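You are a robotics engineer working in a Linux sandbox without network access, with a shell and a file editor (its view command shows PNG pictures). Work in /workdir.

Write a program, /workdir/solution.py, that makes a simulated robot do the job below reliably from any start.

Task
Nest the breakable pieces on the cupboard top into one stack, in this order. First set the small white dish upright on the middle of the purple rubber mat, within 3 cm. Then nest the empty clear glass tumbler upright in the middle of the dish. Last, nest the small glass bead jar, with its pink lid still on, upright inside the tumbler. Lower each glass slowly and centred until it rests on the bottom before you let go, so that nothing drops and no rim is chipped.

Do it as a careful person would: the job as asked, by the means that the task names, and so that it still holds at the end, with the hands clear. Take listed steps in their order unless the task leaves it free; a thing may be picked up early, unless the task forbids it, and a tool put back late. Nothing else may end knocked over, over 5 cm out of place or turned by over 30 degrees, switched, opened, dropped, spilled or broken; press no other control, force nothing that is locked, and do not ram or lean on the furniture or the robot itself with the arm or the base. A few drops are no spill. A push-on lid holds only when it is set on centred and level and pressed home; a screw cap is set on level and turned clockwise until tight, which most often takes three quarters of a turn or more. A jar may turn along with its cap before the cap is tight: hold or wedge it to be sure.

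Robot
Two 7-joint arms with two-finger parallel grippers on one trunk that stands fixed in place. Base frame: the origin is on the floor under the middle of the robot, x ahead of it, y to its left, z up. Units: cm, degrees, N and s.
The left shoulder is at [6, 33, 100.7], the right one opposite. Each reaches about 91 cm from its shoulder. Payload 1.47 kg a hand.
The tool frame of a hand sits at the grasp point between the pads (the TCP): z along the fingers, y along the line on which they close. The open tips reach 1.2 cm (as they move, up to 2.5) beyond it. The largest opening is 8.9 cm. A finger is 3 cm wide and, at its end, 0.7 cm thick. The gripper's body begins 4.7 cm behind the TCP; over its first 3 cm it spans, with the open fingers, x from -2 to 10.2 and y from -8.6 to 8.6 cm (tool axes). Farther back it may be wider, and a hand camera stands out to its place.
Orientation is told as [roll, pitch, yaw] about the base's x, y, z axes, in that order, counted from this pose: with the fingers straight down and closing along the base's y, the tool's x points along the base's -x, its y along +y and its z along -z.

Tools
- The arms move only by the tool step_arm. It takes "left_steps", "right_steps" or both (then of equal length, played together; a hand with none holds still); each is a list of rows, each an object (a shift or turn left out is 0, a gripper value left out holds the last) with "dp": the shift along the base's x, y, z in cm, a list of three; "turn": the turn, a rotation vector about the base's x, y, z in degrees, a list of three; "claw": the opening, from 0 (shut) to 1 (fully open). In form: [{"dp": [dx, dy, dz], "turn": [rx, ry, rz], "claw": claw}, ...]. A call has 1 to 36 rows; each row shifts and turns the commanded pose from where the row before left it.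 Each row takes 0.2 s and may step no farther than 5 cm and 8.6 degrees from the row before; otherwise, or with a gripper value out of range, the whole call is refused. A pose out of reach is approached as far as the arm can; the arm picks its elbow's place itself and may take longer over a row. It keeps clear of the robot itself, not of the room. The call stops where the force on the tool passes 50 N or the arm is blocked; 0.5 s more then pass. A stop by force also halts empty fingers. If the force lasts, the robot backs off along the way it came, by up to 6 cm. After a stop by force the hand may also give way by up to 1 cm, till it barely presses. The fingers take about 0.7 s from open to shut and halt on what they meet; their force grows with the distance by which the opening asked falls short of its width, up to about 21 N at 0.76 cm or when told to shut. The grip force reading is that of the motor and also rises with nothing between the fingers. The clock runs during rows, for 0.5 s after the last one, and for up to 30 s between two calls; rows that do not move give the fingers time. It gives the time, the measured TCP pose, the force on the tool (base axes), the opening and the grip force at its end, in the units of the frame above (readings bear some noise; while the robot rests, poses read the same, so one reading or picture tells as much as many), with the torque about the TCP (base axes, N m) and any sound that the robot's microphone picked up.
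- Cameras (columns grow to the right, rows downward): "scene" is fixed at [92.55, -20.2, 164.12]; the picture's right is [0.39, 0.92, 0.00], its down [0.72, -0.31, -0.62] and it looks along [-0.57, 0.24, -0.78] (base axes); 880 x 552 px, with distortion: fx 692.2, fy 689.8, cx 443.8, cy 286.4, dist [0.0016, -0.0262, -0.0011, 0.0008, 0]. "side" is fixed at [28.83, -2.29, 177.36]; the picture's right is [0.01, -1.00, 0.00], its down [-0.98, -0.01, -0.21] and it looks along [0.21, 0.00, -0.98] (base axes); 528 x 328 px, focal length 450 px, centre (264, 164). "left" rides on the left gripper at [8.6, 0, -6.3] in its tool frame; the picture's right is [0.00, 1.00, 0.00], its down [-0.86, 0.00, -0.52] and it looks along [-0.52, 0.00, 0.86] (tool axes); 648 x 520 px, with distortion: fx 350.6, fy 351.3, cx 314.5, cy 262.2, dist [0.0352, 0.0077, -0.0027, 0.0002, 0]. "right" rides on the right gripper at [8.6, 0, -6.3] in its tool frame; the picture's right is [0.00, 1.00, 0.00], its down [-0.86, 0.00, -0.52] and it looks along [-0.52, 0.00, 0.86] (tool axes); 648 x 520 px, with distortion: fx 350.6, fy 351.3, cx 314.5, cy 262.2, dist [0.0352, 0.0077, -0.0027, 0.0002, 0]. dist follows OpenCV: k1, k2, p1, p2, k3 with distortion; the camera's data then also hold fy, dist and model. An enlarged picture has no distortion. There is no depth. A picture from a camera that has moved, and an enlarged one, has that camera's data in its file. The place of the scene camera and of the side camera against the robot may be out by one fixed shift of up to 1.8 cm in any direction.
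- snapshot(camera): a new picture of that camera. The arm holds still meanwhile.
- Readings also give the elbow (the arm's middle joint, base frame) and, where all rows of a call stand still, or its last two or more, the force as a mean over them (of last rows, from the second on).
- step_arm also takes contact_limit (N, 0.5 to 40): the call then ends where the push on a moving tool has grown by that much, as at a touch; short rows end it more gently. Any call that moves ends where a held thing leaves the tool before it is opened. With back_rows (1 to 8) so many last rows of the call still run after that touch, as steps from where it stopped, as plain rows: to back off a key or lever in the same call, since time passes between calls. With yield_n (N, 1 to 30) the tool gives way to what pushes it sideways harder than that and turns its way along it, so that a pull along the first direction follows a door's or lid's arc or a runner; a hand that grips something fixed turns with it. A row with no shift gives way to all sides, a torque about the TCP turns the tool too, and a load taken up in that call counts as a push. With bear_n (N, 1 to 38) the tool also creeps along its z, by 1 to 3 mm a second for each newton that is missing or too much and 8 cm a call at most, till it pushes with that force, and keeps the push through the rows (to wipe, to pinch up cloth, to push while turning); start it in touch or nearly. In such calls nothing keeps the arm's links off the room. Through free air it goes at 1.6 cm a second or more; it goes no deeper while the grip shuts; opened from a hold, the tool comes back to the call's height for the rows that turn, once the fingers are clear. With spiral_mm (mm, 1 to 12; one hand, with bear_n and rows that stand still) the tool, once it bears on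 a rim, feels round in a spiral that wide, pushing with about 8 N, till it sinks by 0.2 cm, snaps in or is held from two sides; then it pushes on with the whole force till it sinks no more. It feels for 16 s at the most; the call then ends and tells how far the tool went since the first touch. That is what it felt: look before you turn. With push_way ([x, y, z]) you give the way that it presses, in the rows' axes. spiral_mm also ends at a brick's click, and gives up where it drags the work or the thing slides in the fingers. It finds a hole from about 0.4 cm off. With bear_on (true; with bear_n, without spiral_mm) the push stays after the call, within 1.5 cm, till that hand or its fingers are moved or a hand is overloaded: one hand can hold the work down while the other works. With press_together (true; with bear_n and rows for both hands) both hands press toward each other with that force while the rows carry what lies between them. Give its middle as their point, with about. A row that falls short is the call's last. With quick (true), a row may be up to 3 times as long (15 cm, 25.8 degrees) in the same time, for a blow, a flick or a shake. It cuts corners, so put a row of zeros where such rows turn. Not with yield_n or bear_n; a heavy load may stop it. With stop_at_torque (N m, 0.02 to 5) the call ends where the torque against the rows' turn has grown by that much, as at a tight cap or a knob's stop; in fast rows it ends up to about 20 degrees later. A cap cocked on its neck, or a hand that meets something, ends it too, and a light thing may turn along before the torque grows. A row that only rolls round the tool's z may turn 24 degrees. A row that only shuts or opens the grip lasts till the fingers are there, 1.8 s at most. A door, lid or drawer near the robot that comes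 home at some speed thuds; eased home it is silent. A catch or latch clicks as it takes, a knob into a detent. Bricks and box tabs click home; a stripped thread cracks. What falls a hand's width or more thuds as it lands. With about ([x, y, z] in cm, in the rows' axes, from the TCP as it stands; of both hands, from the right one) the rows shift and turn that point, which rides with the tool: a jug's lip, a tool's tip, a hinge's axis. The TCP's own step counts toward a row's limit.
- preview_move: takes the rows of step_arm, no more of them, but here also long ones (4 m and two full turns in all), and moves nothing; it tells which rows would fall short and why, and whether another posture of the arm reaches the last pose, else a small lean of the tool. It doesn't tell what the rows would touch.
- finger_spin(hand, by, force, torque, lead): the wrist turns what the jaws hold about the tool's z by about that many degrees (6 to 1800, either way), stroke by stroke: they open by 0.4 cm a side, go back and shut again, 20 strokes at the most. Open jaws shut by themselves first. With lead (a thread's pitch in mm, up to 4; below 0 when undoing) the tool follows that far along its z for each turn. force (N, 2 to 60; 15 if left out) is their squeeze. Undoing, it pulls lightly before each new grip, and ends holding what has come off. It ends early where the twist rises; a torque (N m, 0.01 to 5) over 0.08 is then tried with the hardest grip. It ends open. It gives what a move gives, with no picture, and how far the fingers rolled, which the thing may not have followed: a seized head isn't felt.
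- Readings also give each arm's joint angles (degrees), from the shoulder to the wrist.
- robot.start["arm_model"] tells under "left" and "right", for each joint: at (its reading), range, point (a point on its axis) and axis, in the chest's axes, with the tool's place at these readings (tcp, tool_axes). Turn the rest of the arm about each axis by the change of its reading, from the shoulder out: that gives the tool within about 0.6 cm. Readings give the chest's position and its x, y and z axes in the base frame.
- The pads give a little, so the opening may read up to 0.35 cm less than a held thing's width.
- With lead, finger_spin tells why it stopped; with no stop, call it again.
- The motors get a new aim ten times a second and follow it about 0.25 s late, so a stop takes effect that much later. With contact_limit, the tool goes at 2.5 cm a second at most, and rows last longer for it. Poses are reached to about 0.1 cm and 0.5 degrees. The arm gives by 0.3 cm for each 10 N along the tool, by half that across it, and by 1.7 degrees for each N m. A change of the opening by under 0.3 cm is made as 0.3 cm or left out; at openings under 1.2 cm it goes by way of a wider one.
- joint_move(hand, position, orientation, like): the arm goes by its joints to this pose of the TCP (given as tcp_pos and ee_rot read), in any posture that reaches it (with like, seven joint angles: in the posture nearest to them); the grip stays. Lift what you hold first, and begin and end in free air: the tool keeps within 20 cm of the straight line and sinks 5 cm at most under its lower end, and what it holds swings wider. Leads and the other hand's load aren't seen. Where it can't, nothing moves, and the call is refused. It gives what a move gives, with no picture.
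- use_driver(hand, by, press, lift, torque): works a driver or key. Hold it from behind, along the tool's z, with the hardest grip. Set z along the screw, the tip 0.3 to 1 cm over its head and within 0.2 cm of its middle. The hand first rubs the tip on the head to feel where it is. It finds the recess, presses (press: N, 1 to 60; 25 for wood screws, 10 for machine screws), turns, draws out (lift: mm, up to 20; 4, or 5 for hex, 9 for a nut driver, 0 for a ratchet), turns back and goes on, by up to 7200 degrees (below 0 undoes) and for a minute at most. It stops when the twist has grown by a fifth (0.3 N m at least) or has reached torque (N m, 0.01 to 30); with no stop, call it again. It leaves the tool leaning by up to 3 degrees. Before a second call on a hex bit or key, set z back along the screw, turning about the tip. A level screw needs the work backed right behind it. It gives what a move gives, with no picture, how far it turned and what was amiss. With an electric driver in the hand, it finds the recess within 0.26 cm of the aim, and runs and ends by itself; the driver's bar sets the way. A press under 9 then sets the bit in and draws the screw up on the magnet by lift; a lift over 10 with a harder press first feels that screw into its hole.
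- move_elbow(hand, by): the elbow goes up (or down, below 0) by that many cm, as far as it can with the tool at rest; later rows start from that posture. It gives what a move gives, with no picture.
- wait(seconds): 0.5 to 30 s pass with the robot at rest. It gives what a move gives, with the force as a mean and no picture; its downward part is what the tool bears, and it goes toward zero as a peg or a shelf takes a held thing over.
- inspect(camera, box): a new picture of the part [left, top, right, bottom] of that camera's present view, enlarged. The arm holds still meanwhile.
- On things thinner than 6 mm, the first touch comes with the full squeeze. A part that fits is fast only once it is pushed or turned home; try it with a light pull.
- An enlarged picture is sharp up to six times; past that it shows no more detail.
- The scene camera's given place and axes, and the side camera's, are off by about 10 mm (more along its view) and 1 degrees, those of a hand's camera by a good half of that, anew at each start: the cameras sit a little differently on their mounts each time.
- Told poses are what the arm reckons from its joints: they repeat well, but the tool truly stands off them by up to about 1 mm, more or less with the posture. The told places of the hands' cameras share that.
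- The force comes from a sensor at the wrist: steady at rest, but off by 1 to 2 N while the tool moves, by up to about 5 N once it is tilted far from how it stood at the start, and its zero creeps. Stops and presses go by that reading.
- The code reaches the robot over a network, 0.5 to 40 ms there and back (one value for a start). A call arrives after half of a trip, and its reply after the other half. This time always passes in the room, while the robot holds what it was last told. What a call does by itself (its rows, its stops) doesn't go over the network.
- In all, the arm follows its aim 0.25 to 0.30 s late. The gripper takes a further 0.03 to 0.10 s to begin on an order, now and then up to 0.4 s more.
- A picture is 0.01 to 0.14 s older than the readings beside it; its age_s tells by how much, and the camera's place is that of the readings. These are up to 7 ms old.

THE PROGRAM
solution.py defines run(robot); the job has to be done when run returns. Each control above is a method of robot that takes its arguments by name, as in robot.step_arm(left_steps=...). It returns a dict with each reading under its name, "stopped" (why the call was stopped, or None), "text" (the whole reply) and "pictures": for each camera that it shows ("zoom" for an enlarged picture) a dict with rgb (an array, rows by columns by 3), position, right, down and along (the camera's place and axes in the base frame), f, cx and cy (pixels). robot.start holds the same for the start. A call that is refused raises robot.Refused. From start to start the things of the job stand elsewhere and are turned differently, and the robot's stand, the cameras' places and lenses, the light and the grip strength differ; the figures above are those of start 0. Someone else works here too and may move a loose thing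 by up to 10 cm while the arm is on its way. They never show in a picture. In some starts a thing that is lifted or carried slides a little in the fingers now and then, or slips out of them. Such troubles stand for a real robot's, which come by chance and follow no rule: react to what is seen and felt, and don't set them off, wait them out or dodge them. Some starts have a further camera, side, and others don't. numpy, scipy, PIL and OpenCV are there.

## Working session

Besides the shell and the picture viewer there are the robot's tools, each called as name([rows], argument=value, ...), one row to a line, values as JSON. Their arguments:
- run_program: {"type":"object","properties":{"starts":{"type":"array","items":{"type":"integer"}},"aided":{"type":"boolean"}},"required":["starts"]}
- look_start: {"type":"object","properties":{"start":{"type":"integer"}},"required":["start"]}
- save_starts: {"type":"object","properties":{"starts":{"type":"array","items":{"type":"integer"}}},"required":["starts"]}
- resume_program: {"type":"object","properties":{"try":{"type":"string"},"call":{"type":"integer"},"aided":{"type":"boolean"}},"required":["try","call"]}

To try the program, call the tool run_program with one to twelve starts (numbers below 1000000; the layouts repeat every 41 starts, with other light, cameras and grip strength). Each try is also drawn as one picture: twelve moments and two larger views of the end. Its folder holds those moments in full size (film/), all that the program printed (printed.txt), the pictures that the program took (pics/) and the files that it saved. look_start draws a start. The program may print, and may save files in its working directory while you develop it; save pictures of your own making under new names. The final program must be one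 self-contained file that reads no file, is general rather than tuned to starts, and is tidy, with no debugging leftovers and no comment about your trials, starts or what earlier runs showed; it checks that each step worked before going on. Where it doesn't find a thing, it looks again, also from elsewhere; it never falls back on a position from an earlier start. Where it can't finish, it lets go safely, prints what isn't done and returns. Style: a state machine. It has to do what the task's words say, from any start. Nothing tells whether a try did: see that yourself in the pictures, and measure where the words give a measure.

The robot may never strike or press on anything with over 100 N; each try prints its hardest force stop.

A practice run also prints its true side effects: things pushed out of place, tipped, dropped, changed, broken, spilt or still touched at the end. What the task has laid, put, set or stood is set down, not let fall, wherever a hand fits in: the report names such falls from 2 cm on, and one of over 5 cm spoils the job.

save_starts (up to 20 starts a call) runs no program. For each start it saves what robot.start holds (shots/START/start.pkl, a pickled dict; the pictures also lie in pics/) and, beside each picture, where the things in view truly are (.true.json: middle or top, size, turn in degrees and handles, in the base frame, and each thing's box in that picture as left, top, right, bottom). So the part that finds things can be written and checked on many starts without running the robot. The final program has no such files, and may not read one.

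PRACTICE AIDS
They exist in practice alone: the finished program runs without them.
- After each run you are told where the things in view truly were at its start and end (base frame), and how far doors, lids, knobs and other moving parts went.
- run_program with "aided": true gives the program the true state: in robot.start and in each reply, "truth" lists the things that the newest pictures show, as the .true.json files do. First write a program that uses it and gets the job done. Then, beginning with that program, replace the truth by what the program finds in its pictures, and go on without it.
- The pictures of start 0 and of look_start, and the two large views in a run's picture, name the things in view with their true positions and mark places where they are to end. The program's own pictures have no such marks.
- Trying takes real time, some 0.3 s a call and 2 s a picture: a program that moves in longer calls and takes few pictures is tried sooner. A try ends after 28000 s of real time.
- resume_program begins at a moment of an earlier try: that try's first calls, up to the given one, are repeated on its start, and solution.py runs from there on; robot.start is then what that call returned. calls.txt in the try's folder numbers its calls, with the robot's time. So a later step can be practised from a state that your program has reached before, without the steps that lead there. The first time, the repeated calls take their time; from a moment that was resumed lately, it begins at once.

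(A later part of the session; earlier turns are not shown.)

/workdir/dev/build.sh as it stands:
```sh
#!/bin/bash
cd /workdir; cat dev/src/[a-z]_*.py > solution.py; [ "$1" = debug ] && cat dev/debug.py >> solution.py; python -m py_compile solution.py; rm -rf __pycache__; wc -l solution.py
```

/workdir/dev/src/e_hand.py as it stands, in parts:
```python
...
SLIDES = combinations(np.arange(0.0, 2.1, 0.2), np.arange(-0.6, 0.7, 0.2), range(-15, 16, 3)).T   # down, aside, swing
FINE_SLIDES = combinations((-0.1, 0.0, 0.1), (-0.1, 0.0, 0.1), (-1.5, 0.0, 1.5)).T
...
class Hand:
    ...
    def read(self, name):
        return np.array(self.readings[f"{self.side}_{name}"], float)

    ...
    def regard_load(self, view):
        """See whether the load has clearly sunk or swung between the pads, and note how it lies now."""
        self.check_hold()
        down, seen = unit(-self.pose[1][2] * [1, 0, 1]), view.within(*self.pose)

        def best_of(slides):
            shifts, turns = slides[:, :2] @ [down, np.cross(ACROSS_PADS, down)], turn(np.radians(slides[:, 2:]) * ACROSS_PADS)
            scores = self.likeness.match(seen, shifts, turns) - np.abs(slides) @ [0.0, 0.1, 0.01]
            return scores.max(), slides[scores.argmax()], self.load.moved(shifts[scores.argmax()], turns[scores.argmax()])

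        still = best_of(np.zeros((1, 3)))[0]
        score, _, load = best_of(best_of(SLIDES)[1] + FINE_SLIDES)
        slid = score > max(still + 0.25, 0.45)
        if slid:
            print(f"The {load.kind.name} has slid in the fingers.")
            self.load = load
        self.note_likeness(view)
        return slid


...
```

```bash
cd /workdir; cat dev/debug.py; cat dev/t_sup.py; cat dev/t_strip3.py; cat dev/common.py; cat dev/lib.py; ls dev runs
```

```text
# ======================= practice logging (not part of the final program)
import pickle as _pk, time as _tm
np.set_printoptions(precision=2, suppress=True, linewidth=200)
_MAXCALLS = 480; _LOG = []; _SHOTS = []; _T = {}; _J = []
def _log(*a):
    _LOG.append(f"{_J[0].hands[0].readings['clock']:6.1f} " + " ".join(str(x) for x in a)); open('log.txt', 'w').write("\n".join(_LOG) + "\n")
_N = {'small white dish': DISH, 'tumbler': TUMBLER, 'bead jar': JAR}
def _truth(reply):
    for t in reply.get('truth') or []:
        old = _T.get(t['name']); _T[t['name']] = t
def _tt(kind):
    t = next((v for k, v in _T.items() if _N.get(k) is kind), None)
    if t is None: return None
    return np.array(t['centre']) + UP * (kind.height - t['size'][2] / 2), t['tilt'], t['foot_top_z'][0]
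class _Robot:
    def __init__(s, r): s.r = r; s.start = r.start; s.Refused = r.Refused; s.n = 0; s.last = None
    def __getattr__(s, name):
        def f(**k):
            s.n += 1
            if s.n > _MAXCALLS: raise RuntimeError('too many calls')
            rep = getattr(s.r, name)(**k); _truth(rep)
            if name == 'snapshot':
                h = next((h for h in _J[0].hands if h.side == k['camera']), None)
                if h: _SHOTS.append(dict(n=s.n, state=_J[1], pic=rep['pictures'][h.side], truth=rep.get('truth'), pose=h.pose, opening=h.opening, side=h.side, mount=h.mount, load=h.load and (h.load.kind.name, h.load.top.copy(), h.load.axis.copy())))
            if rep.get('stopped') or 'sound' in rep.get('text', '') or 'heard' in rep.get('text', ''):
                _log('   #%d' % s.n, name, 'STOP', rep.get('stopped'), [l for l in rep['text'].split('\n') if ':' not in l or 'sound' in l or 'hear' in l])
            h = _J[0].hand
            if h and h.load and rep.get(h.side + '_tcp_pos') and any(_N.get(t['name']) is h.load.kind for t in rep.get('truth') or []):
                t = next(v for k, v in _T.items() if _N.get(k) is h.load.kind)
                ax = Rotation.from_euler("xyz", rep[h.side + "_ee_rot"], degrees=True).as_matrix() @ TOOL_DOWN
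                c = (np.array(t['centre']) - rep[h.side + '_tcp_pos']) @ ax
                if s.last is None or s.last[0] is not h.load.kind or np.linalg.norm(c - s.last[1]) > 0.25:
                    _log('   #%d TRUE in hand' % s.n, c, 'change', c * 0 if s.last is None or s.last[0] is not h.load.kind else c - s.last[1], 'down', -ax[2], 'tilt', t['tilt'], 'w', rep[h.side + '_width'], 'F', rep[h.side + '_force'], rep[h.side + '_ft_torque'])
                    s.last = (h.load.kind, c)
            if name == 'wait' and _J[1] in ('lower',):
                h = _J[0].hand; _log('      F', np.array(rep[h.side + '_force']), 'z', rep[h.side + '_tcp_pos'][2], 'left %.2f' % (rep[h.side + '_tcp_pos'][2] - _J[0].setting_pose()[0][2]), 'w', rep[h.side + '_width'], _tt(_J[0].kind))
            return rep
        return f
def _wrap(cls, name, after):
    old = getattr(cls, name)
    def new(self, *a, **k):
        r = old(self, *a, **k); after(self, r, *a, **k); return r
    setattr(cls, name, new)
def _obs(room, seen, hand, view):
    _log('   #%d seen' % _J[2].n, *[f"{k.name} {room.things[k].top if _tt(k) is None else room.things[k].top - _tt(k)[0]} d{np.linalg.norm(view.position - room.things[k].top):.0f} |" for k in PIECES + (BOTTLE,) if k in seen])
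_wrap(Room, 'observe', _obs)
def _ld(hand, r, *a):
    th = hand.load.moved(*hand.pose); t = _tt(th.kind)
    _log('   #%d load' % _J[2].n, r, 'top', th.top if t is None else th.top - t[0], 'tilt %.1f' % th.tilt, 'true tilt,foot', t and t[1:], 'foot %.2f' % th.foot[2], 'w', hand.opening)
_wrap(Hand, 'take', _ld); _wrap(Hand, 'regard_load', _ld)
def _fl(lk, r, view, shifts, turns):
    if len(r) < 100: _log('      match %d %.2f' % (len(r), r.max()), shifts[r.argmax()], len(lk.strips))
_wrap(Likeness, 'match', _fl)
def _state(name):
    old = getattr(Job, name)
    def new(self):
        _J[1] = name; h = self.hand
        _log(f'#{_J[2].n}', name, self.kind and self.kind.name, *([h.side, h.pose[0], 'az %.0f lean %.0f' % (bearing(h.pose[1][:, 2]), np.degrees(np.arccos(np.clip(-h.pose[1][2, 2], -1, 1)))), np.degrees(h.joints).round()] if h else []))
        try: return old(self)
        except Exception as e:
            _log('   !!', repr(e)); raise
    new.__name__ = name
    setattr(Job, name, new)
for _n in 'orient calibrate survey choose reach approach look_again grip carry centre seek_base lower release verify recover retry finish'.split(): _state(_n)
def run(robot):
    r = _Robot(robot); job = Job(r); _J[:] = [job, None, r]; _truth(robot.start); t0 = _tm.time()
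    try: job.run()
    finally:
        _log('end; real %.0f s' % (_tm.time() - t0), 'wall', job.room.wall, [h.mount for h in job.hands])
        _pk.dump([s for s in _SHOTS if s['state'] != 'calibrate'], open('shots.pkl', 'wb'))
from t_show import *
rng=np.random.default_rng(0); R={}
for run in sorted(glob.glob('../runs/01[4-9]*/shots.pkl')):
  if '016_' in run: continue
  S=pickle.load(open(run,'rb'))
  if len(S)>60: S=S[:25]
  for s in S:
    v=View(s['pic'],s['mount']); T=true_things(s['truth'] or [])
    sp=finger_spheres(s['opening']); T.pop(BOTTLE,None)
    if s['load']:
        k={x.name:x for x in PIECES}[s['load'][0]]; sp=np.vstack([sp,load_spheres(Thing(k,*s['load'][1:]))]); T.pop(k,None)
    for k,th in T.items():
        g=Thing(k,th.top+[*rng.normal(0,.15,2),0],UP); sph=carried(sp,*s['pose'])
        f=fit_outline(v,g,sph); d=np.linalg.norm(v.position-th.top)
        if f.in_sight<.28: continue
        # false fit: the thing is really 1.5..6 cm elsewhere
        g=Thing(k,th.top+rng.uniform(1.5,7)*heading(rng.uniform(0,360)),UP); w=fit_outline(v,g,sph)
        R.setdefault((k.name,'near' if d<25 else 'mid' if d<42 else 'far'),[]).append((f.support,f.in_sight,f.thing.apart(th.top),f.sure,w.support*(w.thing.apart(th.top)>.5),w.sure*(w.thing.apart(th.top)>.5)))
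        if not f.sure and f.in_sight>.4 or f.sure and f.thing.apart(th.top)>.3 and d<42 or w.sure and w.thing.apart(th.top)>.5: print(run[8:-10],s['n'],s['state'],k.name,'%.2f/%.2f e%.2f d%.0f wrong %.2f/%.2f e%.1f'%(f.support,f.in_sight,f.thing.apart(th.top),d,w.support,w.in_sight,w.thing.apart(th.top)))
for k,r in sorted(R.items()):
    r=np.array(r,float); q=r[:,0]/r[:,1]; print(k,len(r),'ratio',np.percentile(q,[0,5,50]),'err',np.percentile(r[r[:,3]>0,2],[50,90,100]),'wrong sup',np.percentile(r[:,4],[50,90,100]))
from t_strip import *
import lib; lib.print=lambda *a:None
R={}
for run,Q in pairs():
    k=KN[Q[1]['load'][0]]
    if k.name not in sys.argv[1:]: continue
    load=Thing(k,*next(s for s in Q if s['load'])['load'][1:]); h=FH()
    for a,b in zip(Q,Q[1:3]):
        for sl,rot in ((0,0),(.5,0),(1.0,0),(0.1,7),(.5,-10)):
            h.s=a; h.load=load; h.note_likeness(h.look()); h.s=b
            dn=unit(-h.pose[1][2]*[1,0,1]); T=turn(np.radians(rot)*ACROSS_PADS)
            h.load=load.within(sl*dn,T); h.likeness.strips=(h.likeness.strips-sl*dn)@T
            t=time.time(); r=h.regard_load(h.look())
            e=(h.load.foot-load.foot)@h.pose[1].T; an=np.degrees(np.linalg.norm(h.load.axis-load.axis))
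            R.setdefault((k.name,sl,rot),[]).append((r,np.linalg.norm(e[:2]),abs(e[2]),an,time.time()-t))
            if r and (sl==0 or np.linalg.norm(e)>.8 and not rot): print(run,k.name,b['n'],sl,rot,e,an)
for k,r in R.items():
    r=np.array(r,float); d=r[r[:,0]>0] if r[:,0].any() else r; print(k,len(r),'detected %.2f'%r[:,0].mean(),'side',np.percentile(d[:,1],[50,90,100]),'z',np.percentile(d[:,2],[50,90,100]),'tilt',np.percentile(d[:,3],[50,90,100]),'t %.2f'%r[:,4].max())
import pickle, json, glob, os, sys
import numpy as np
def load(s):
    d=pickle.load(open(f'/workdir/shots/{s}/start.pkl','rb'))
    T={}
    for f in glob.glob(f'/workdir/shots/{s}/pics/*.true.json'):
        for t in json.load(open(f))['things']: T[t['name']]=t
    m={'bead jar':'jar','purple embossing mat':'mat','small white dish':'dish','tumbler':'tumbler'}
    return d,{m.get(k,k):v for k,v in T.items()}
import json,glob,cv2,sys,pickle,time
sys.path.insert(0,'/workdir/dev')
from common import *
exec(compile(''.join(open(f).read() for f in sorted(glob.glob('/workdir/dev/src/[a-z]_*.py'))),'sol','exec'))
np.set_printoptions(precision=2,suppress=True,linewidth=200)
NAMES={'small white dish':DISH,'tumbler':TUMBLER,'bead jar':JAR}
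def true_things(lst):
    out={}
    for t in lst:
        if t['name'] in NAMES:
            k=NAMES[t['name']]; c=np.array(t['centre'],float)
            out[k]=Thing(k,c+UP*(k.height-t['size'][2]/2),UP)
        if t['name']=='lid': out[BOTTLE]=standing(BOTTLE,t['centre'],82.)
    return out
dev:
base.py
build.sh
collect.py
common.py
debug.py
e1.py
e2.py
e3.py
grid.py
kin.py
lib.py
list.py
m.png
m1.png
m2.png
mont.py
probe.py
probe1.py
reach.py
src
t_apart.py
t_arm.py
t_bundle.py
t_cal.py
t_close.py
t_corner.py
t_dish.py
t_dish2.py
t_expo.py
t_find.py
t_find2.py
t_in2.py
t_in3.py
t_inhand.py
t_kin.py
t_near.py
t_noise.py
t_plan.py
t_prof.py
t_ring2.py
t_show.py
t_slide.py
t_small.py
t_strip.py
t_strip2.py
t_strip3.py
t_sup.py
t_take.py
t_take2.py
t_wall.py
t_wall2.py
vis0.py

runs:
004_start0
005_start0
006_start32
007_start29
007_start6
008_start17
008_start21
008_start29
008_start31
008_start6
008_start8
009_start8
010_start8
011_start29
012_start29
013_start32
014_start0
014_start32
015_start1
015_start10
015_start11
015_start2
015_start3
015_start4
015_start5
015_start7
015_start8
015_start9
016_start41
016_start42
016_start44
016_start45
016_start46
016_start48
016_start51
016_start52
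016_start53
016_start54
016_start55
016_start56
017_start47
017_start49
017_start58
017_start62
017_start70
017_start74
017_start75
017_start78
018_start100
018_start101
018_start102
018_start104
018_start105
018_start106
018_start94
018_start95
018_start96
018_start97
018_start98
018_start99
```

```bash
cd /workdir/dev; sed -i 's/still = best_of(np.zeros((1, 3)))\[0\]/still = best_of(FINE_SLIDES)[0]/' src/e_hand.py; (timeout 550 python t_strip3.py dish tumbler jar > /tmp/strip.txt 2>&1 &) ; timeout 560 python t_sup.py 2>&1 | tail -50; cat /tmp/strip.txt; nproc
```

```text
015_start10 127 grip tumbler 0.21/0.62 e0.16 d21 wrong 0.00/0.38 e6.0
015_start3 45 grip tumbler 0.30/0.35 e0.30 d30 wrong 0.00/0.47 e6.8
015_start4 2039 approach tumbler 0.47/0.88 e0.34 d28 wrong 0.00/0.82 e6.8
015_start4 2048 grip dish 0.49/0.59 e0.33 d29 wrong 0.11/0.65 e1.3
015_start9 38 survey dish 0.47/0.49 e0.10 d70 wrong 0.48/0.74 e3.4
017_start47 106 approach jar 0.98/1.00 e0.39 d20 wrong 0.00/1.00 e3.0
017_start47 108 approach jar 0.96/1.00 e0.36 d16 wrong 0.00/0.88 e6.4
017_start47 112 grip jar 0.95/0.95 e0.31 d12 wrong 0.00/0.40 e3.4
017_start49 83 grip tumbler 0.27/0.47 e0.56 d10 wrong 0.00/0.00 e6.6
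017_start62 41 approach dish 0.74/1.00 e1.08 d21 wrong 0.17/0.92 e3.9
017_start62 94 grip tumbler 0.24/0.46 e0.47 d9 wrong 0.14/0.62 e1.2
017_start75 83 grip tumbler 0.25/0.46 e0.58 d10 wrong 0.00/0.26 e4.5
017_start78 42 grip dish 0.45/0.83 e0.32 d13 wrong 0.17/0.61 e4.8
017_start78 62 grip dish 0.27/0.48 e0.66 d19 wrong 0.21/0.70 e5.6
017_start78 78 approach dish 0.74/0.93 e0.39 d17 wrong 0.23/1.00 e4.6
018_start100 45 grip dish 0.31/0.79 e0.08 d13 wrong 0.11/0.53 e5.3
018_start101 90 approach tumbler 0.98/1.00 e0.36 d13 wrong 0.76/1.00 e0.4
018_start101 102 centre dish 0.44/0.44 e0.40 d19 wrong 0.10/0.44 e2.4
018_start101 124 approach jar 0.98/1.00 e0.44 d20 wrong 0.00/1.00 e3.3
018_start101 126 approach jar 0.95/1.00 e0.40 d17 wrong 0.95/1.00 e0.4
018_start101 130 grip jar 0.97/0.97 e0.37 d12 wrong 0.00/0.31 e4.0
018_start101 141 seek_base dish 0.74/0.83 e0.32 d34 wrong 0.05/1.00 e5.1
018_start101 141 seek_base tumbler 0.97/1.00 e0.47 d28 wrong 0.00/1.00 e6.7
018_start101 157 verify tumbler 0.93/1.00 e0.38 d33 wrong 0.10/1.00 e1.6
018_start101 157 verify jar 0.97/1.00 e0.35 d32 wrong 0.00/1.00 e6.4
018_start102 81 grip tumbler 0.25/0.51 e0.45 d11 wrong 0.00/0.32 e5.6
018_start102 168 grip tumbler 0.24/0.44 e0.38 d9 wrong 0.00/0.00 e4.3
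018_start104 76 grip tumbler 0.28/0.56 e0.19 d10 wrong 0.00/0.04 e6.2
018_start106 79 grip tumbler 0.29/0.53 e0.22 d11 wrong 0.00/0.00 e3.8
018_start94 28 survey jar 0.51/0.66 e0.93 d48 wrong 0.51/0.69 e0.9
018_start94 73 grip dish 0.26/0.43 e0.15 d12 wrong 0.10/0.30 e4.3
018_start94 101 approach tumbler 1.00/1.00 e0.33 d16 wrong 0.00/1.00 e5.7
018_start94 103 approach tumbler 1.00/1.00 e0.32 d12 wrong 0.00/0.58 e6.7
018_start94 115 centre jar 0.35/0.35 e0.43 d28 wrong 0.00/0.00 e4.6
018_start94 121 centre jar 0.34/0.34 e0.41 d28 wrong 0.00/0.00 e6.5
018_start95 76 grip tumbler 0.42/0.60 e0.31 d8 wrong 0.00/0.47 e4.8
018_start98 45 grip dish 0.53/0.79 e0.30 d13 wrong 0.09/0.65 e4.8
018_start99 45 grip dish 0.56/0.71 e0.31 d12 wrong 0.00/0.56 e2.3
018_start99 73 approach tumbler 1.00/1.00 e0.33 d16 wrong 0.00/0.96 e5.1
018_start99 75 approach tumbler 1.00/1.00 e0.31 d13 wrong 1.00/1.00 e0.3
018_start99 79 grip tumbler 0.41/0.59 e0.44 d8 wrong 0.00/1.00 e3.5
('dish', 'far') 66 ratio [0.54 0.66 0.92] err [0.14 0.33 0.47] wrong sup [0.17 0.23 0.48]
('dish', 'mid') 225 ratio [0.39 0.72 0.92] err [0.13 0.23 0.33] wrong sup [0.12 0.2  0.29]
('dish', 'near') 143 ratio [0.39 0.61 0.84] err [0.12 0.27 1.08] wrong sup [0.11 0.2  0.29]
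('jar', 'far') 70 ratio [0.78 0.87 0.97] err [0.15 0.27 0.93] wrong sup [0.   0.   0.51]
('jar', 'mid') 66 ratio [0.44 0.68 0.97] err [0.13 0.26 0.43] wrong sup [0.  0.  0.2]
('jar', 'near') 103 ratio [0.7  0.87 0.99] err [0.13 0.26 0.44] wrong sup [0.   0.   0.24]
('tumbler', 'far') 61 ratio [0.87 0.93 1.  ] err [0.16 0.31 0.52] wrong sup [0.   0.   0.11]
('tumbler', 'mid') 111 ratio [0.53 0.74 0.94] err [0.14 0.25 0.47] wrong sup [0.   0.14 0.25]
('tumbler', 'near') 121 ratio [0.33 0.55 0.98] err [0.12 0.27 0.44] wrong sup [0.   0.1  0.24]
2
```

```bash
sleep 45; cat /tmp/strip.txt; cd /workdir; dev/build.sh debug; cat runs/018_start101/log.txt | cut -c1-220
```

```text
1537 solution.py
   0.0 #0 orient None
   7.7 #2 calibrate None
  21.4 #12 calibrate None left [ 62.07  13.26 108.55] az -22 lean 5 [24. 21. -7. 72.  3. 82. 48.]
  39.6 #25 calibrate None right [ 60.25   7.91 115.86] az 37 lean 30 [ 29.  20.  11.  72.  -5.  59. -48.]
  39.6 #25 choose None right [ 60.25   7.91 115.86] az 37 lean 30 [ 29.  20.  11.  72.  -5.  59. -48.]
  39.6 #25 survey None right [ 60.25   7.91 115.86] az 37 lean 30 [ 29.  20.  11.  72.  -5.  59. -48.]
  43.5    #28 seen tumbler [-0.18 -0.12 -0.  ] d51 | jar [-0.24 -0.    0.05] d48 | bottle [109.77  -1.49 103.8 ] d50 |
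  46.7    #31 seen dish [-0.1  -0.11 -0.  ] d46 | tumbler [-0.11 -0.04  0.  ] d55 | jar [-0.2  -0.11  0.05] d47 | bottle [109.72  -1.75 103.8 ] d49 |
  46.7 #31 choose None right [ 73.48 -16.61 120.16] az 14 lean 55 [18.  9. -5. 95.  2. 21. -1.]
  46.7 #31 reach dish right [ 73.48 -16.61 120.16] az 14 lean 55 [18.  9. -5. 95.  2. 21. -1.]
  61.0 #38 approach dish right [ 74.2  -17.84  95.25] az 80 lean 22 [ 8. 44. -4. 59. 26. 72.  8.]
  61.0    #39 seen dish [-0.06  0.    0.  ] d22 |
  64.2    #41 seen
  66.2 #42 look_again dish right [ 74.4  -16.96  92.98] az 80 lean 22 [ 9. 46. -4. 60. 26. 70.  8.]
  70.4    #46 seen dish [-0.13 -0.13 -0.  ] d34 | tumbler [-0.01 -0.07  0.  ] d47 | jar [-0.08 -0.04  0.05] d38 |
  70.4 #46 choose dish right [ 68.2  -14.1  109.23] az 19 lean 30 [ 26.  12. -11.  93.   5.  45.  25.]
  70.4 #46 reach dish right [ 68.2  -14.1  109.23] az 19 lean 30 [ 26.  12. -11.  93.   5.  45.  25.]
  83.7 #53 approach dish right [ 75.79 -24.43  95.23] az 70 lean 22 [ 3. 44. -4. 60. 25. 70. 13.]
  83.7    #54 seen dish [-0.08 -0.    0.  ] d22 |
  86.9    #56 seen dish [-0.14  0.03  0.  ] d18 |
  90.5 #57 grip dish right [ 77.08 -20.68  86.  ] az 71 lean 22 [ 6. 51. -3. 62. 26. 60. 12.]
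  94.2    #60 load None top [-0.04 -0.07 -0.1 ] tilt 0.0 true tilt,foot (1, 81.9) foot 82.00 w 0.73
  94.2    #61 TRUE in hand [-0.08 -4.08  4.03] change [-0. -0.  0.] down [0.   0.38 0.93] tilt 1 w 0.73 F [-0.6, 0.2, -1.2] [-0.09, -0.07, -0.03]
  97.8       fit [-0.03  0.03  0.01] [-0.09 -0.03  0.01] 0.69/0.73
  97.8    #63 load False top [ 0.07 -0.04 -0.01] tilt 0.1 true tilt,foot (1, 85.4) foot 85.49 w 0.73
  97.8 #63 carry dish right [ 77.1  -20.61  89.49] az 71 lean 22 [ 6. 50. -3. 60. 25. 64. 14.]
 102.9 #65 centre dish right [61.7   6.46 89.5 ] az 71 lean 22 [34. 34. -3. 88. 23. 43. 37.]
 102.9       fit [-0.01  0.02  0.05] [-0.11 -0.18  0.08] 0.73/0.73
 102.9    #66 load False top [ 0.08 -0.08  0.  ] tilt 0.1 true tilt,foot (1, 85.4) foot 85.50 w 0.73
 102.9    #66 seen
 104.2 #67 lower dish right [61.81  6.43 89.45] az 71 lean 22 [34. 34. -3. 88. 23. 43. 37.]
 104.2       F [-0.7  0.2 -1.1] z 89.45 left 3.31 w 0.73 (array([63.5 , 11.5 , 89.05]), 1, 85.4)
 109.2    #70 step_arm STOP stopped in row 11 (right hand): the force on the tool changed by as much as was asked; the commanded pose now lies on the row's line, as far along as the tool got []
 113.5       F [-0.6  0.  -0.1] z 86.11 left -0.03 w 0.73 (array([63.5 , 11.4 , 85.75]), 1, 82.0)
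 116.0       F [-0.7  0.1  2.3] z 86.09 left -0.05 w 0.73 (array([63.5 , 11.4 , 85.75]), 1, 82.0)
 117.1 #74 release dish right [61.79  6.38 86.09] az 71 lean 22 [34. 36. -2. 90. 24. 38. 35.]
 122.8 #76 verify dish right [61.81  6.38 91.95] az 70 lean 22 [34. 32. -3. 87. 22. 45. 38.]
 127.3    #80 seen dish [-0.17 -0.03  0.05] d40 | tumbler [-0.11 -0.16  0.  ] d42 |
 127.3 #80 choose dish right [ 57.78   1.92 114.04] az 38 lean 30 [37.  7. -4. 92.  4. 52. 24.]
 127.3 #80 reach tumbler right [ 57.78   1.92 114.04] az 38 lean 30 [37.  7. -4. 92.  4. 52. 24.]
 140.5 #87 approach tumbler left [77.32 20.61 98.3 ] az -10 lean 20 [10. 37.  0. 70. -0. 54.  0.]
 140.5    #88 seen dish [-0.22  0.04  0.05] d31 | tumbler [-0.27 -0.11 -0.  ] d17 |
 143.7    #90 seen tumbler [-0.34 -0.12 -0.  ] d13 |
 147.4 #91 grip tumbler left [80.47 20.14 88.8 ] az -9 lean 20 [10. 49.  0. 65. -1. 46.  0.]
 150.9    #94 load None top [-0.34 -0.13 -0.  ] tilt 0.0 true tilt,foot (0, 82.0) foot 82.00 w 7.88
 150.9    #95 TRUE in hand [-0.43 -0.14  2.28] change [-0. -0.  0.] down [-0.34  0.01  0.94] tilt 0 w 7.88 F [-0.8, -0.1, -3.0] [-0.01, -0.11, 0.01]
 154.5       fit [-0.02  0.05 -0.01] [0.46 0.09 0.17] 0.44/0.45
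 154.5    #97 load False top [-0.4  -0.11 -0.04] tilt 0.0 true tilt,foot (0, 85.4) foot 85.46 w 7.88
 154.5 #97 carry tumbler left [80.5  20.11 92.3 ] az -9 lean 20 [10. 47.  0. 62. -1. 51.  0.]
 161.0 #101 centre tumbler left [63.38 11.44 94.54] az -9 lean 20 [ 21.  16.   0. 108.  -8.  37.  17.]
 161.0       fit [-0.03  0.   -0.01] [ 0.87 -0.03  0.33] 0.40/0.43
 161.0    #102 load False top [-0.43 -0.18 -0.  ] tilt 0.3 true tilt,foot (0, 87.7) foot 87.70 w 7.88
 161.0    #102 seen dish [-0.39 -0.05  0.05] d19 |
 162.3 #103 lower tumbler left [63.18 11.29 94.58] az -9 lean 20 [ 21.  15.   0. 108.  -8.  37.  17.]
 162.3       F [-0.6  0.1 -3. ] z 94.58 left 4.49 w 7.88 (array([63.7 , 11.4 , 96.95]), 0, 87.7)
 168.4    #106 step_arm STOP stopped in row 10 (left hand): the force on the tool changed by as much as was asked; the commanded pose now lies on the row's line, as far along as the tool got []
 172.3       F [-0.9 -0.6 -0.9] z 90.2 left 0.11 w 7.88 (array([63.7 , 11.5 , 92.55]), 0, 83.3)
 175.1       F [-1.2 -0.7  2.3] z 90.17 left 0.08 w 7.88 (array([63.6 , 11.5 , 92.55]), 0, 83.3)
 176.2 #110 release tumbler left [63.19 11.34 90.17] az -9 lean 20 [ 21.  19.   0. 111.  -8.  31.  18.]
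 183.2 #112 verify tumbler left [63.22 11.35 96.04] az -9 lean 20 [ 21.  15.   1. 107.  -7.  39.  16.]
 187.0    #116 seen dish [-0.1   0.04  0.05] d40 | tumbler [-0.21  0.09 -0.05] d33 |
 187.0 #116 choose tumbler left [ 62.78  11.69 115.9 ] az -20 lean 15 [18. 17.  3. 69. -1. 80.  1.]
 187.0 #116 reach jar left [ 62.78  11.69 115.9 ] az -20 lean 15 [18. 17.  3. 69. -1. 80.  1.]
 199.8 #123 approach jar left [79.79  6.68 99.38] az -20 lean 50 [19. 36.  1. 86. -1.  8.  0.]
 199.8    #124 seen jar [-0.42 -0.17  0.05] d20 |
 202.9    #126 seen jar [-0.39 -0.12  0.05] d16 |
 206.6 #127 grip jar left [86.64  3.85 92.95] az -20 lean 50 [20. 59.  0. 58. -1. 13.  1.]
 210.1    #130 load None top [-0.4  -0.16 -0.05] tilt 0.0 true tilt,foot (0, 82.0) foot 82.00 w 5.0
 210.1    #131 TRUE in hand [-4.21 -0.27  4.86] change [-0. -0.  0.] down [-0.77 -0.    0.64] tilt 0 w 5.0 F [-1.2, 0.3, -2.0] [-0.06, -0.18, 0.02]
 213.7       fit [-0.   -0.    0.01] [-0.  0. -0.] 0.86/0.86
 213.7    #133 load False top [-0.4  -0.15  0.  ] tilt 0.0 true tilt,foot (0, 85.4) foot 85.45 w 5.0
 213.7 #133 carry jar left [86.64  3.89 96.42] az -20 lean 50 [20. 56.  1. 56. -1. 17.  1.]
 223.2 #137 centre jar left [ 62.73  11.76 105.49] az -20 lean 50 [ 18.  -1.   2. 128.  -2.   3.   3.]
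 223.2       fit [-0.01  0.    0.02] [-0.58 -0.01 -0.68] 0.86/0.86
 223.2    #138 load False top [-0.42 -0.18 -0.03] tilt 0.3 true tilt,foot (0, 94.6) foot 94.52 w 5.0
 223.2    #138 seen
 223.2 #138 seek_base jar left [ 62.73  11.76 105.49] az -20 lean 50 [ 18.  -1.   2. 128.  -2.   3.   3.]
 226.1    #141 seen dish [-0.33 -0.04  0.05] d34 | tumbler [-0.44 -0.03 -0.05] d28 |
 226.1 #141 carry jar left [ 51.07  15.97 106.46] az -20 lean 50 [ 19. -26.   1. 150.  -1.   6.   2.]
 228.9 #143 centre jar left [ 62.52  11.58 105.42] az -20 lean 50 [ 15.  -1.   5. 129.  -6.   2.   6.]
 228.9       fit [-0.04 -0.01  0.01] [-0.62  0.01 -0.73] 0.88/0.88
 228.9    #144 load False top [-0.42 -0.16 -0.1 ] tilt 0.3 true tilt,foot (0, 94.5) foot 94.45 w 5.0
 228.9    #144 seen
 230.2 #145 lower jar left [ 62.51  11.61 105.51] az -20 lean 50 [ 16.  -1.   5. 128.  -3.   2.   4.]
 230.2       F [-1.4  0.3 -1.8] z 105.5 left 10.08 w 5.0 (array([ 63.6,  11.5, 104.2]), 0, 94.6)
 243.7    #149 step_arm STOP stopped in row 14 (left hand): the force on the tool changed by as much as was asked; the commanded pose now lies on the row's line, as far along as the tool got []
 249.1       F [-1.7  0.2  2.2] z 95.39 left -0.03 w 5.0 (array([63.7, 11.7, 94.1]), 0, 84.5)
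 250.2 #151 release jar left [62.52 11.69 95.39] az -20 lean 50 [ 34.  10. -16. 134. -14. -15.  14.]
 256.0 #153 verify jar left [ 62.49  11.6  101.26] az -20 lean 50 [ 27.   3.  -8. 131. -12.  -4.  12.]
 259.8    #157 seen dish [-0.18  0.02  0.05] d40 | tumbler [-0.36  0.08 -0.05] d33 | jar [-0.31 -0.09 -0.1 ] d32 |
 259.8 #157 choose jar left [ 52.45  15.73 112.93] az -20 lean 45 [ 21. -26.  -1. 136.  -1.  25.   0.]
 259.8 #157 finish jar left [ 52.45  15.73 112.93] az -20 lean 45 [ 21. -26.  -1. 136.  -1.  25.   0.]
 263.6 end; real 444 s wall (np.float64(45.0), np.float64(84.63192926406154)) [array([ 0.01,  0.01,  0.01, -0.77,  0.63, -0.39]), array([ 0.01, -0.  ,  0.  , -0.32,  0.34, -0.58])]
```

run_program(starts=[94,1002,1045,1053,1012,1007,1052,1008,1043,1003,1077,1074], aided=true)

```text
start 94: the program ran to its end; ended at 257 s after 167 calls; force stops 0; side effects: none; picture: runs/024_start94/film.png
truly, at the start (base frame, cm): small white dish middle [75.3, -21.1, 83.8], turned -76.0 degrees; purple embossing mat middle [59.2, -2.2, 82.1], turned 175.0 degrees; tumbler middle [76.1, 14.7, 86.6], turned 5.0 degrees; bead jar middle [83.9, -8.5, 86.6], turned -37.0 degrees
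truly, at the end (base frame, cm): small white dish middle [59.0, -2.3, 83.9], turned -77.0 degrees; purple embossing mat middle [59.2, -2.2, 82.1], turned 175.0 degrees; tumbler middle [59.0, -2.3, 87.9], turned 25.0 degrees; bead jar middle [59.0, -2.3, 89.2], turned -37.0 degrees; bead jar lid middle [59.0, -2.4, 93.4], turned -37.0 degrees
truly, parts that move: left paper cupboard door turns from 0 (shut) to 108 (open) degrees: 0 at the start, 0 to 0 on the way, 0 at the end
The dish does not show where it was; planning anew.
Done: dish, tumbler and jar are nested on the mat.

start 1002: the program ran to its end; ended at 251 s after 156 calls; force stops 0; side effects: none; picture: runs/024_start1002/film.png
truly, at the start (base frame, cm): small white dish middle [75.9, -29.8, 83.8], turned 104.0 degrees; purple embossing mat middle [55.3, -19.8, 82.1], turned 49.0 degrees; tumbler middle [75.5, 6.0, 86.6], turned 131.0 degrees; bead jar middle [68.9, -2.0, 86.6], turned -153.0 degrees; bead jar lid middle [68.9, -2.0, 90.9], turned -153.0 degrees
truly, at the end (base frame, cm): small white dish middle [55.3, -20.0, 83.9], turned 104.0 degrees; purple embossing mat middle [55.3, -19.8, 82.1], turned 49.0 degrees; tumbler middle [55.4, -20.0, 87.9], turned 131.0 degrees; bead jar middle [55.4, -19.9, 89.2], turned -153.0 degrees; bead jar lid middle [55.4, -19.9, 93.4], turned -153.0 degrees
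truly, parts that move: left paper cupboard door turns from 0 (shut) to 108 (open) degrees: 0 at the start, 0 to 0 on the way, 0 at the end
The dish does not show where it was; planning anew.
Done: dish, tumbler and jar are nested on the mat.

start 1045: the program ran to its end; ended at 239 s after 150 calls; force stops 0; side effects: none; picture: runs/024_start1045/film.png
truly, at the start (base frame, cm): small white dish middle [77.0, -1.8, 83.8], turned -100.0 degrees; purple embossing mat middle [44.1, 5.7, 82.1], turned -123.0 degrees; tumbler middle [64.1, 9.4, 86.6], turned -92.0 degrees; bead jar middle [85.6, -15.1, 86.6], turned -29.0 degrees
truly, at the end (base frame, cm): small white dish middle [44.0, 5.7, 83.9], turned -100.0 degrees; purple embossing mat middle [44.1, 5.7, 82.1], turned -123.0 degrees; tumbler middle [44.0, 5.7, 87.9], turned -92.0 degrees; bead jar middle [43.8, 5.8, 89.1], turned -29.0 degrees; bead jar lid middle [43.7, 5.8, 93.4], turned -29.0 degrees
truly, parts that move: left paper cupboard door turns from 0 (shut) to 108 (open) degrees: 0 at the start, 0 to 0 on the way, 0 at the end
Done: dish, tumbler and jar are nested on the mat.

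start 1053: the program ran to its end; ended at 248 s after 157 calls; force stops 0; side effects: none; picture: runs/024_start1053/film.png
truly, at the start (base frame, cm): small white dish middle [68.1, -37.0, 83.8], turned 69.0 degrees; purple embossing mat middle [52.0, -4.2, 82.1], turned -129.0 degrees; tumbler middle [71.1, 12.0, 86.6], turned 116.0 degrees; bead jar middle [79.1, -6.3, 86.6], turned 144.0 degrees
truly, at the end (base frame, cm): small white dish middle [52.0, -4.1, 83.9], turned 68.0 degrees; purple embossing mat middle [52.0, -4.2, 82.1], turned -129.0 degrees; tumbler middle [52.0, -4.1, 87.9], turned 116.0 degrees; bead jar middle [52.0, -4.0, 89.1], turned 144.0 degrees; bead jar lid middle [52.0, -4.0, 93.4], turned 144.0 degrees
The tumbler does not show where it was; planning anew.
Done: dish, tumbler and jar are nested on the mat.

start 1012: the program ran to its end; ended at 235 s after 148 calls; force stops 0; side effects: none; picture: runs/024_start1012/film.png
truly, at the start (base frame, cm): small white dish middle [68.1, -37.0, 83.8], turned 69.0 degrees; purple embossing mat middle [52.0, -4.2, 82.1], turned -129.0 degrees; tumbler middle [71.1, 12.0, 86.6], turned 116.0 degrees; bead jar middle [79.1, -6.3, 86.6], turned 144.0 degrees
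truly, at the end (base frame, cm): small white dish middle [52.0, -4.2, 83.9], turned 67.0 degrees; purple embossing mat middle [52.0, -4.2, 82.1], turned -129.0 degrees; tumbler middle [52.0, -4.2, 87.9], turned 115.0 degrees; bead jar middle [51.9, -4.3, 89.1], turned 144.0 degrees; bead jar lid middle [51.9, -4.3, 93.4], turned 144.0 degrees
truly, parts that move: small spray bottle trigger turns from 0 (shut) to 20 (open) degrees: -0 at the start, -0 to -0 on the way, -0 at the end
Done: dish, tumbler and jar are nested on the mat.

start 1007: the program ran to its end; ended at 234 s after 147 calls; force stops 0; side effects: none; picture: runs/024_start1007/film.png
truly, at the start (base frame, cm): small white dish middle [71.1, -24.7, 83.8], turned 113.0 degrees; purple embossing mat middle [45.0, 7.6, 82.1], turned -133.0 degrees; tumbler middle [80.9, 2.0, 86.6], turned -70.0 degrees; bead jar middle [71.3, 11.6, 86.6], turned 25.0 degrees; bead jar lid middle [71.3, 11.6, 90.9], turned 25.0 degrees
truly, at the end (base frame, cm): small white dish middle [44.8, 7.7, 83.9], turned 114.0 degrees; purple embossing mat middle [45.0, 7.6, 82.1], turned -133.0 degrees; tumbler middle [44.8, 7.7, 87.9], turned -70.0 degrees; bead jar middle [45.1, 7.8, 89.1], turned 25.0 degrees; bead jar lid middle [45.1, 7.8, 93.4], turned 25.0 degrees
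truly, parts that move: right paper cupboard door turns from 0 (shut) to 108 (open) degrees: 0 at the start, 0 to 0 on the way, 0 at the end; left paper cupboard door turns from 0 (shut) to 108 (open) degrees: 0 at the start, 0 to 0 on the way, 0 at the end
Done: dish, tumbler and jar are nested on the mat.

start 1052: the program ran to its end; ended at 233 s after 145 calls; force stops 0; side effects: none; picture: runs/024_start1052/film.png
truly, at the start (base frame, cm): small white dish middle [78.6, -17.8, 83.8], turned 36.0 degrees; purple embossing mat middle [67.8, 5.2, 82.1], turned 38.0 degrees; tumbler middle [74.2, 19.9, 86.6], turned 21.0 degrees; bead jar middle [88.6, 6.7, 86.6], turned 109.0 degrees
truly, at the end (base frame, cm): small white dish middle [67.7, 5.2, 83.9], turned 36.0 degrees; purple embossing mat middle [67.8, 5.2, 82.1], turned 38.0 degrees; tumbler middle [67.8, 5.2, 87.9], turned 21.0 degrees; bead jar middle [67.5, 5.2, 89.1], turned 109.0 degrees
truly, parts that move: left paper cupboard door turns from 0 (shut) to 108 (open) degrees: 0 at the start, 0 to 0 on the way, 0 at the end
Done: dish, tumbler and jar are nested on the mat.

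start 1008: the program ran to its end; ended at 240 s after 152 calls; force stops 0; side effects: none; picture: runs/024_start1008/film.png
truly, at the start (base frame, cm): small white dish middle [71.6, -17.3, 83.8], turned -52.0 degrees; purple embossing mat middle [64.1, 4.0, 82.1], turned -125.0 degrees; tumbler middle [75.3, 21.6, 86.6], turned 114.0 degrees; bead jar middle [86.3, 5.7, 86.6], turned 107.0 degrees
truly, at the end (base frame, cm): small white dish middle [64.0, 3.9, 83.9], turned -51.0 degrees; purple embossing mat middle [64.1, 4.0, 82.1], turned -125.0 degrees; tumbler middle [64.0, 3.9, 87.9], turned 114.0 degrees; bead jar middle [63.9, 3.9, 89.2], turned 107.0 degrees
truly, parts that move: left paper cupboard door turns from 0 (shut) to 108 (open) degrees: 0 at the start, 0 to 0 on the way, 0 at the end
Done: dish, tumbler and jar are nested on the mat.

start 1043: the program ran to its end; ended at 225 s after 141 calls; force stops 0; side effects: none; picture: runs/024_start1043/film.png
truly, at the start (base frame, cm): small white dish middle [75.9, -29.8, 83.8], turned 104.0 degrees; purple embossing mat middle [55.3, -19.8, 82.1], turned 49.0 degrees; tumbler middle [75.5, 6.0, 86.6], turned 131.0 degrees; bead jar middle [68.9, -2.0, 86.6], turned -153.0 degrees; bead jar lid middle [68.9, -2.0, 90.9], turned -153.0 degrees
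truly, at the end (base frame, cm): small white dish middle [55.3, -19.7, 83.9], turned 105.0 degrees; purple embossing mat middle [55.3, -19.8, 82.1], turned 49.0 degrees; tumbler middle [55.3, -19.7, 87.9], turned 131.0 degrees; bead jar middle [55.4, -19.8, 89.1], turned -153.0 degrees; bead jar lid middle [55.4, -19.8, 93.4], turned -153.0 degrees
truly, parts that move: left paper cupboard door turns from 0 (shut) to 108 (open) degrees: 0 at the start, 0 to 0 on the way, 0 at the end
Done: dish, tumbler and jar are nested on the mat.

start 1003: the program ran to its end; ended at 233 s after 147 calls; force stops 0; side effects: none; picture: runs/024_start1003/film.png
truly, at the start (base frame, cm): small white dish middle [75.9, -8.9, 83.8], turned 37.0 degrees; purple embossing mat middle [63.6, 11.5, 82.1], turned 30.0 degrees; tumbler middle [80.8, 20.2, 86.6], turned 127.0 degrees; bead jar middle [87.7, 3.8, 86.6], turned 28.0 degrees
truly, at the end (base frame, cm): small white dish middle [63.6, 11.4, 83.9], turned 37.0 degrees; purple embossing mat middle [63.6, 11.5, 82.1], turned 30.0 degrees; tumbler middle [63.6, 11.4, 87.9], turned 127.0 degrees; bead jar middle [63.6, 11.4, 89.1], turned 28.0 degrees; bead jar lid middle [63.6, 11.5, 93.4], turned 28.0 degrees
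truly, parts that move: left paper cupboard door turns from 0 (shut) to 108 (open) degrees: 0 at the start, 0 to 0 on the way, 0 at the end
Done: dish, tumbler and jar are nested on the mat.

start 1077: the program ran to its end; ended at 248 s after 153 calls; force stops 0; side effects: none; picture: runs/024_start1077/film.png
truly, at the start (base frame, cm): small white dish middle [74.8, -2.1, 83.8], turned -48.0 degrees; purple embossing mat middle [54.2, 6.8, 82.1], turned 145.0 degrees; tumbler middle [66.6, 26.7, 86.6], turned 143.0 degrees; bead jar middle [87.0, 8.5, 86.6], turned -41.0 degrees
truly, at the end (base frame, cm): small white dish middle [54.1, 6.7, 83.9], turned -47.0 degrees; purple embossing mat middle [54.2, 6.8, 82.1], turned 145.0 degrees; tumbler middle [54.1, 6.7, 87.9], turned 143.0 degrees; bead jar middle [54.0, 6.6, 89.1], turned -41.0 degrees; bead jar lid middle [54.0, 6.6, 93.4], turned -41.0 degrees
truly, parts that move: left paper cupboard door turns from 0 (shut) to 108 (open) degrees: 0 at the start, 0 to 0 on the way, 0 at the end
The dish does not show where it was; planning anew.
Done: dish, tumbler and jar are nested on the mat.

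start 1074: the program ran to its end; ended at 252 s after 155 calls; force stops 0; side effects: none; picture: runs/024_start1074/film.png
truly, at the start (base frame, cm): small white dish middle [65.3, 13.0, 83.8], turned -139.0 degrees; purple embossing mat middle [38.3, 12.2, 82.1], turned -101.0 degrees; tumbler middle [44.0, 26.9, 86.6], turned -96.0 degrees; bead jar middle [71.8, 46.6, 86.6], turned -69.0 degrees
truly, at the end (base frame, cm): small white dish middle [38.1, 12.4, 83.9], turned -137.0 degrees; purple embossing mat middle [38.3, 12.2, 82.1], turned -101.0 degrees; tumbler middle [38.1, 12.4, 87.9], turned -96.0 degrees; bead jar middle [38.0, 12.5, 89.2], turned -79.0 degrees; bead jar lid middle [38.0, 12.5, 93.4], turned -79.0 degrees; lid middle [84.0, 42.0, 103.0], turned -90.0 degrees
truly, parts that move: left paper cupboard door turns from 0 (shut) to 108 (open) degrees: 0 at the start, 0 to 0 on the way, 0 at the end
Done: dish, tumbler and jar are nested on the mat.
```

```bash
cat /tmp/strip.txt
```

```text
017_start70 jar 123 1.0 0 [ 0.18 -1.02  0.02] 5.997255045892282
('dish', 0, 0) 62 detected 0.00 side [0. 0. 0.] z [0. 0. 0.] tilt [0. 0. 0.] t 0.13
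('dish', 0.5, 0) 62 detected 0.98 side [0.   0.11 0.14] z [0.   0.09 0.09] tilt [0.   0.   1.39] t 0.10
('dish', 1.0, 0) 62 detected 1.00 side [0.   0.11 0.11] z [0.   0.09 0.09] tilt [0. 0. 0.] t 0.10
('dish', 0.1, 7) 62 detected 0.95 side [0.05 0.1  0.21] z [0.   0.09 0.19] tilt [0.46 0.93 0.93] t 0.17
('dish', 0.5, -10) 62 detected 0.89 side [0.05 0.15 0.19] z [0.   0.09 0.18] tilt [0.46 0.93 0.93] t 0.11
('tumbler', 0, 0) 66 detected 0.00 side [0. 0. 0.] z [0. 0. 0.] tilt [0. 0. 0.] t 0.24
('tumbler', 0.5, 0) 66 detected 0.62 side [0.  0.1 0.2] z [0.  0.1 0.2] tilt [0. 0. 0.] t 0.20
('tumbler', 1.0, 0) 66 detected 0.97 side [0.   0.1  0.17] z [0.  0.1 0.1] tilt [0.  0.  1.5] t 0.20
('tumbler', 0.1, 7) 66 detected 0.95 side [0.06 0.13 0.17] z [0.1 0.2 0.5] tilt [0.5 2.  5.5] t 0.22
('tumbler', 0.5, -10) 66 detected 0.88 side [0.06 0.12 0.16] z [0.1 0.2 0.5] tilt [1. 1. 4.] t 0.21
('jar', 0, 0) 62 detected 0.00 side [0. 0. 0.] z [0. 0. 0.] tilt [0. 0. 0.] t 0.12
('jar', 0.5, 0) 62 detected 0.92 side [0.   0.48 0.62] z [0.   0.11 0.13] tilt [0.  3.  4.5] t 0.12
('jar', 1.0, 0) 62 detected 1.00 side [0.   0.26 1.03] z [0.   0.1  0.21] tilt [0.  1.5 6. ] t 0.11
('jar', 0.1, 7) 62 detected 0.69 side [0.38 0.92 1.13] z [0.01 0.16 0.19] tilt [2.5 6.7 7. ] t 0.12
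('jar', 0.5, -10) 62 detected 0.61 side [0.36 1.61 2.07] z [0.06 0.22 0.34] tilt [ 2.5   9.99 12.97] t 0.11
```

```bash
cd /workdir; python - <<'E'
import re
p='dev/src/e_hand.py'; s=open(p).read()
s=s.replace("""        still = best_of(FINE_SLIDES)[0]
        score, _, load = best_of(best_of(SLIDES)[1] + FINE_SLIDES)
        slid = score > max(still + 0.25, 0.45)
""","""        still = best_of(np.zeros((1, 3)))[0]
        score, slide, load = best_of(best_of(SLIDES)[1] + FINE_SLIDES)
        slid = score > max(still + 0.25, 0.45) and np.any(np.abs(slide) > [0.25, 0.25, 2.0])
""")
open(p,'w').write(s)
E
grep -h "TRUE in hand" runs/024*/log.txt | cut -c1-150 | grep -v "change \[ *-\?0\. \+-\?0\. \+-\?0\.\]"; echo; grep  "!!\|STOP" runs/024*/log.txt | grep -v "changed by as much" | cut -c1-250; grep -h "match" runs/024*/log.txt | awk '{print $3,$4}' | sort | uniq -c | sort -k2,2n -k3,3n | head -20; grep -c seek_base runs/024*/log.txt
```

```text
      2 27 0.56
      2 27 0.58
      2 27 0.60
      2 27 0.61
      2 27 0.63
      4 27 0.67
      8 27 0.69
      4 27 0.70
      4 27 0.71
      4 27 0.72
      6 27 0.73
      2 27 0.74
      4 27 0.75
      4 27 0.76
      6 27 0.77
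      9 27 0.78
      2 27 0.79
      4 27 0.80
      8 27 0.81
     12 27 0.82
runs/024_start1002/log.txt:0
runs/024_start1003/log.txt:1
runs/024_start1007/log.txt:1
runs/024_start1008/log.txt:2
runs/024_start1012/log.txt:1
runs/024_start1043/log.txt:0
runs/024_start1045/log.txt:0
runs/024_start1052/log.txt:1
runs/024_start1053/log.txt:1
runs/024_start1074/log.txt:1
runs/024_start1077/log.txt:1
runs/024_start94/log.txt:2
```

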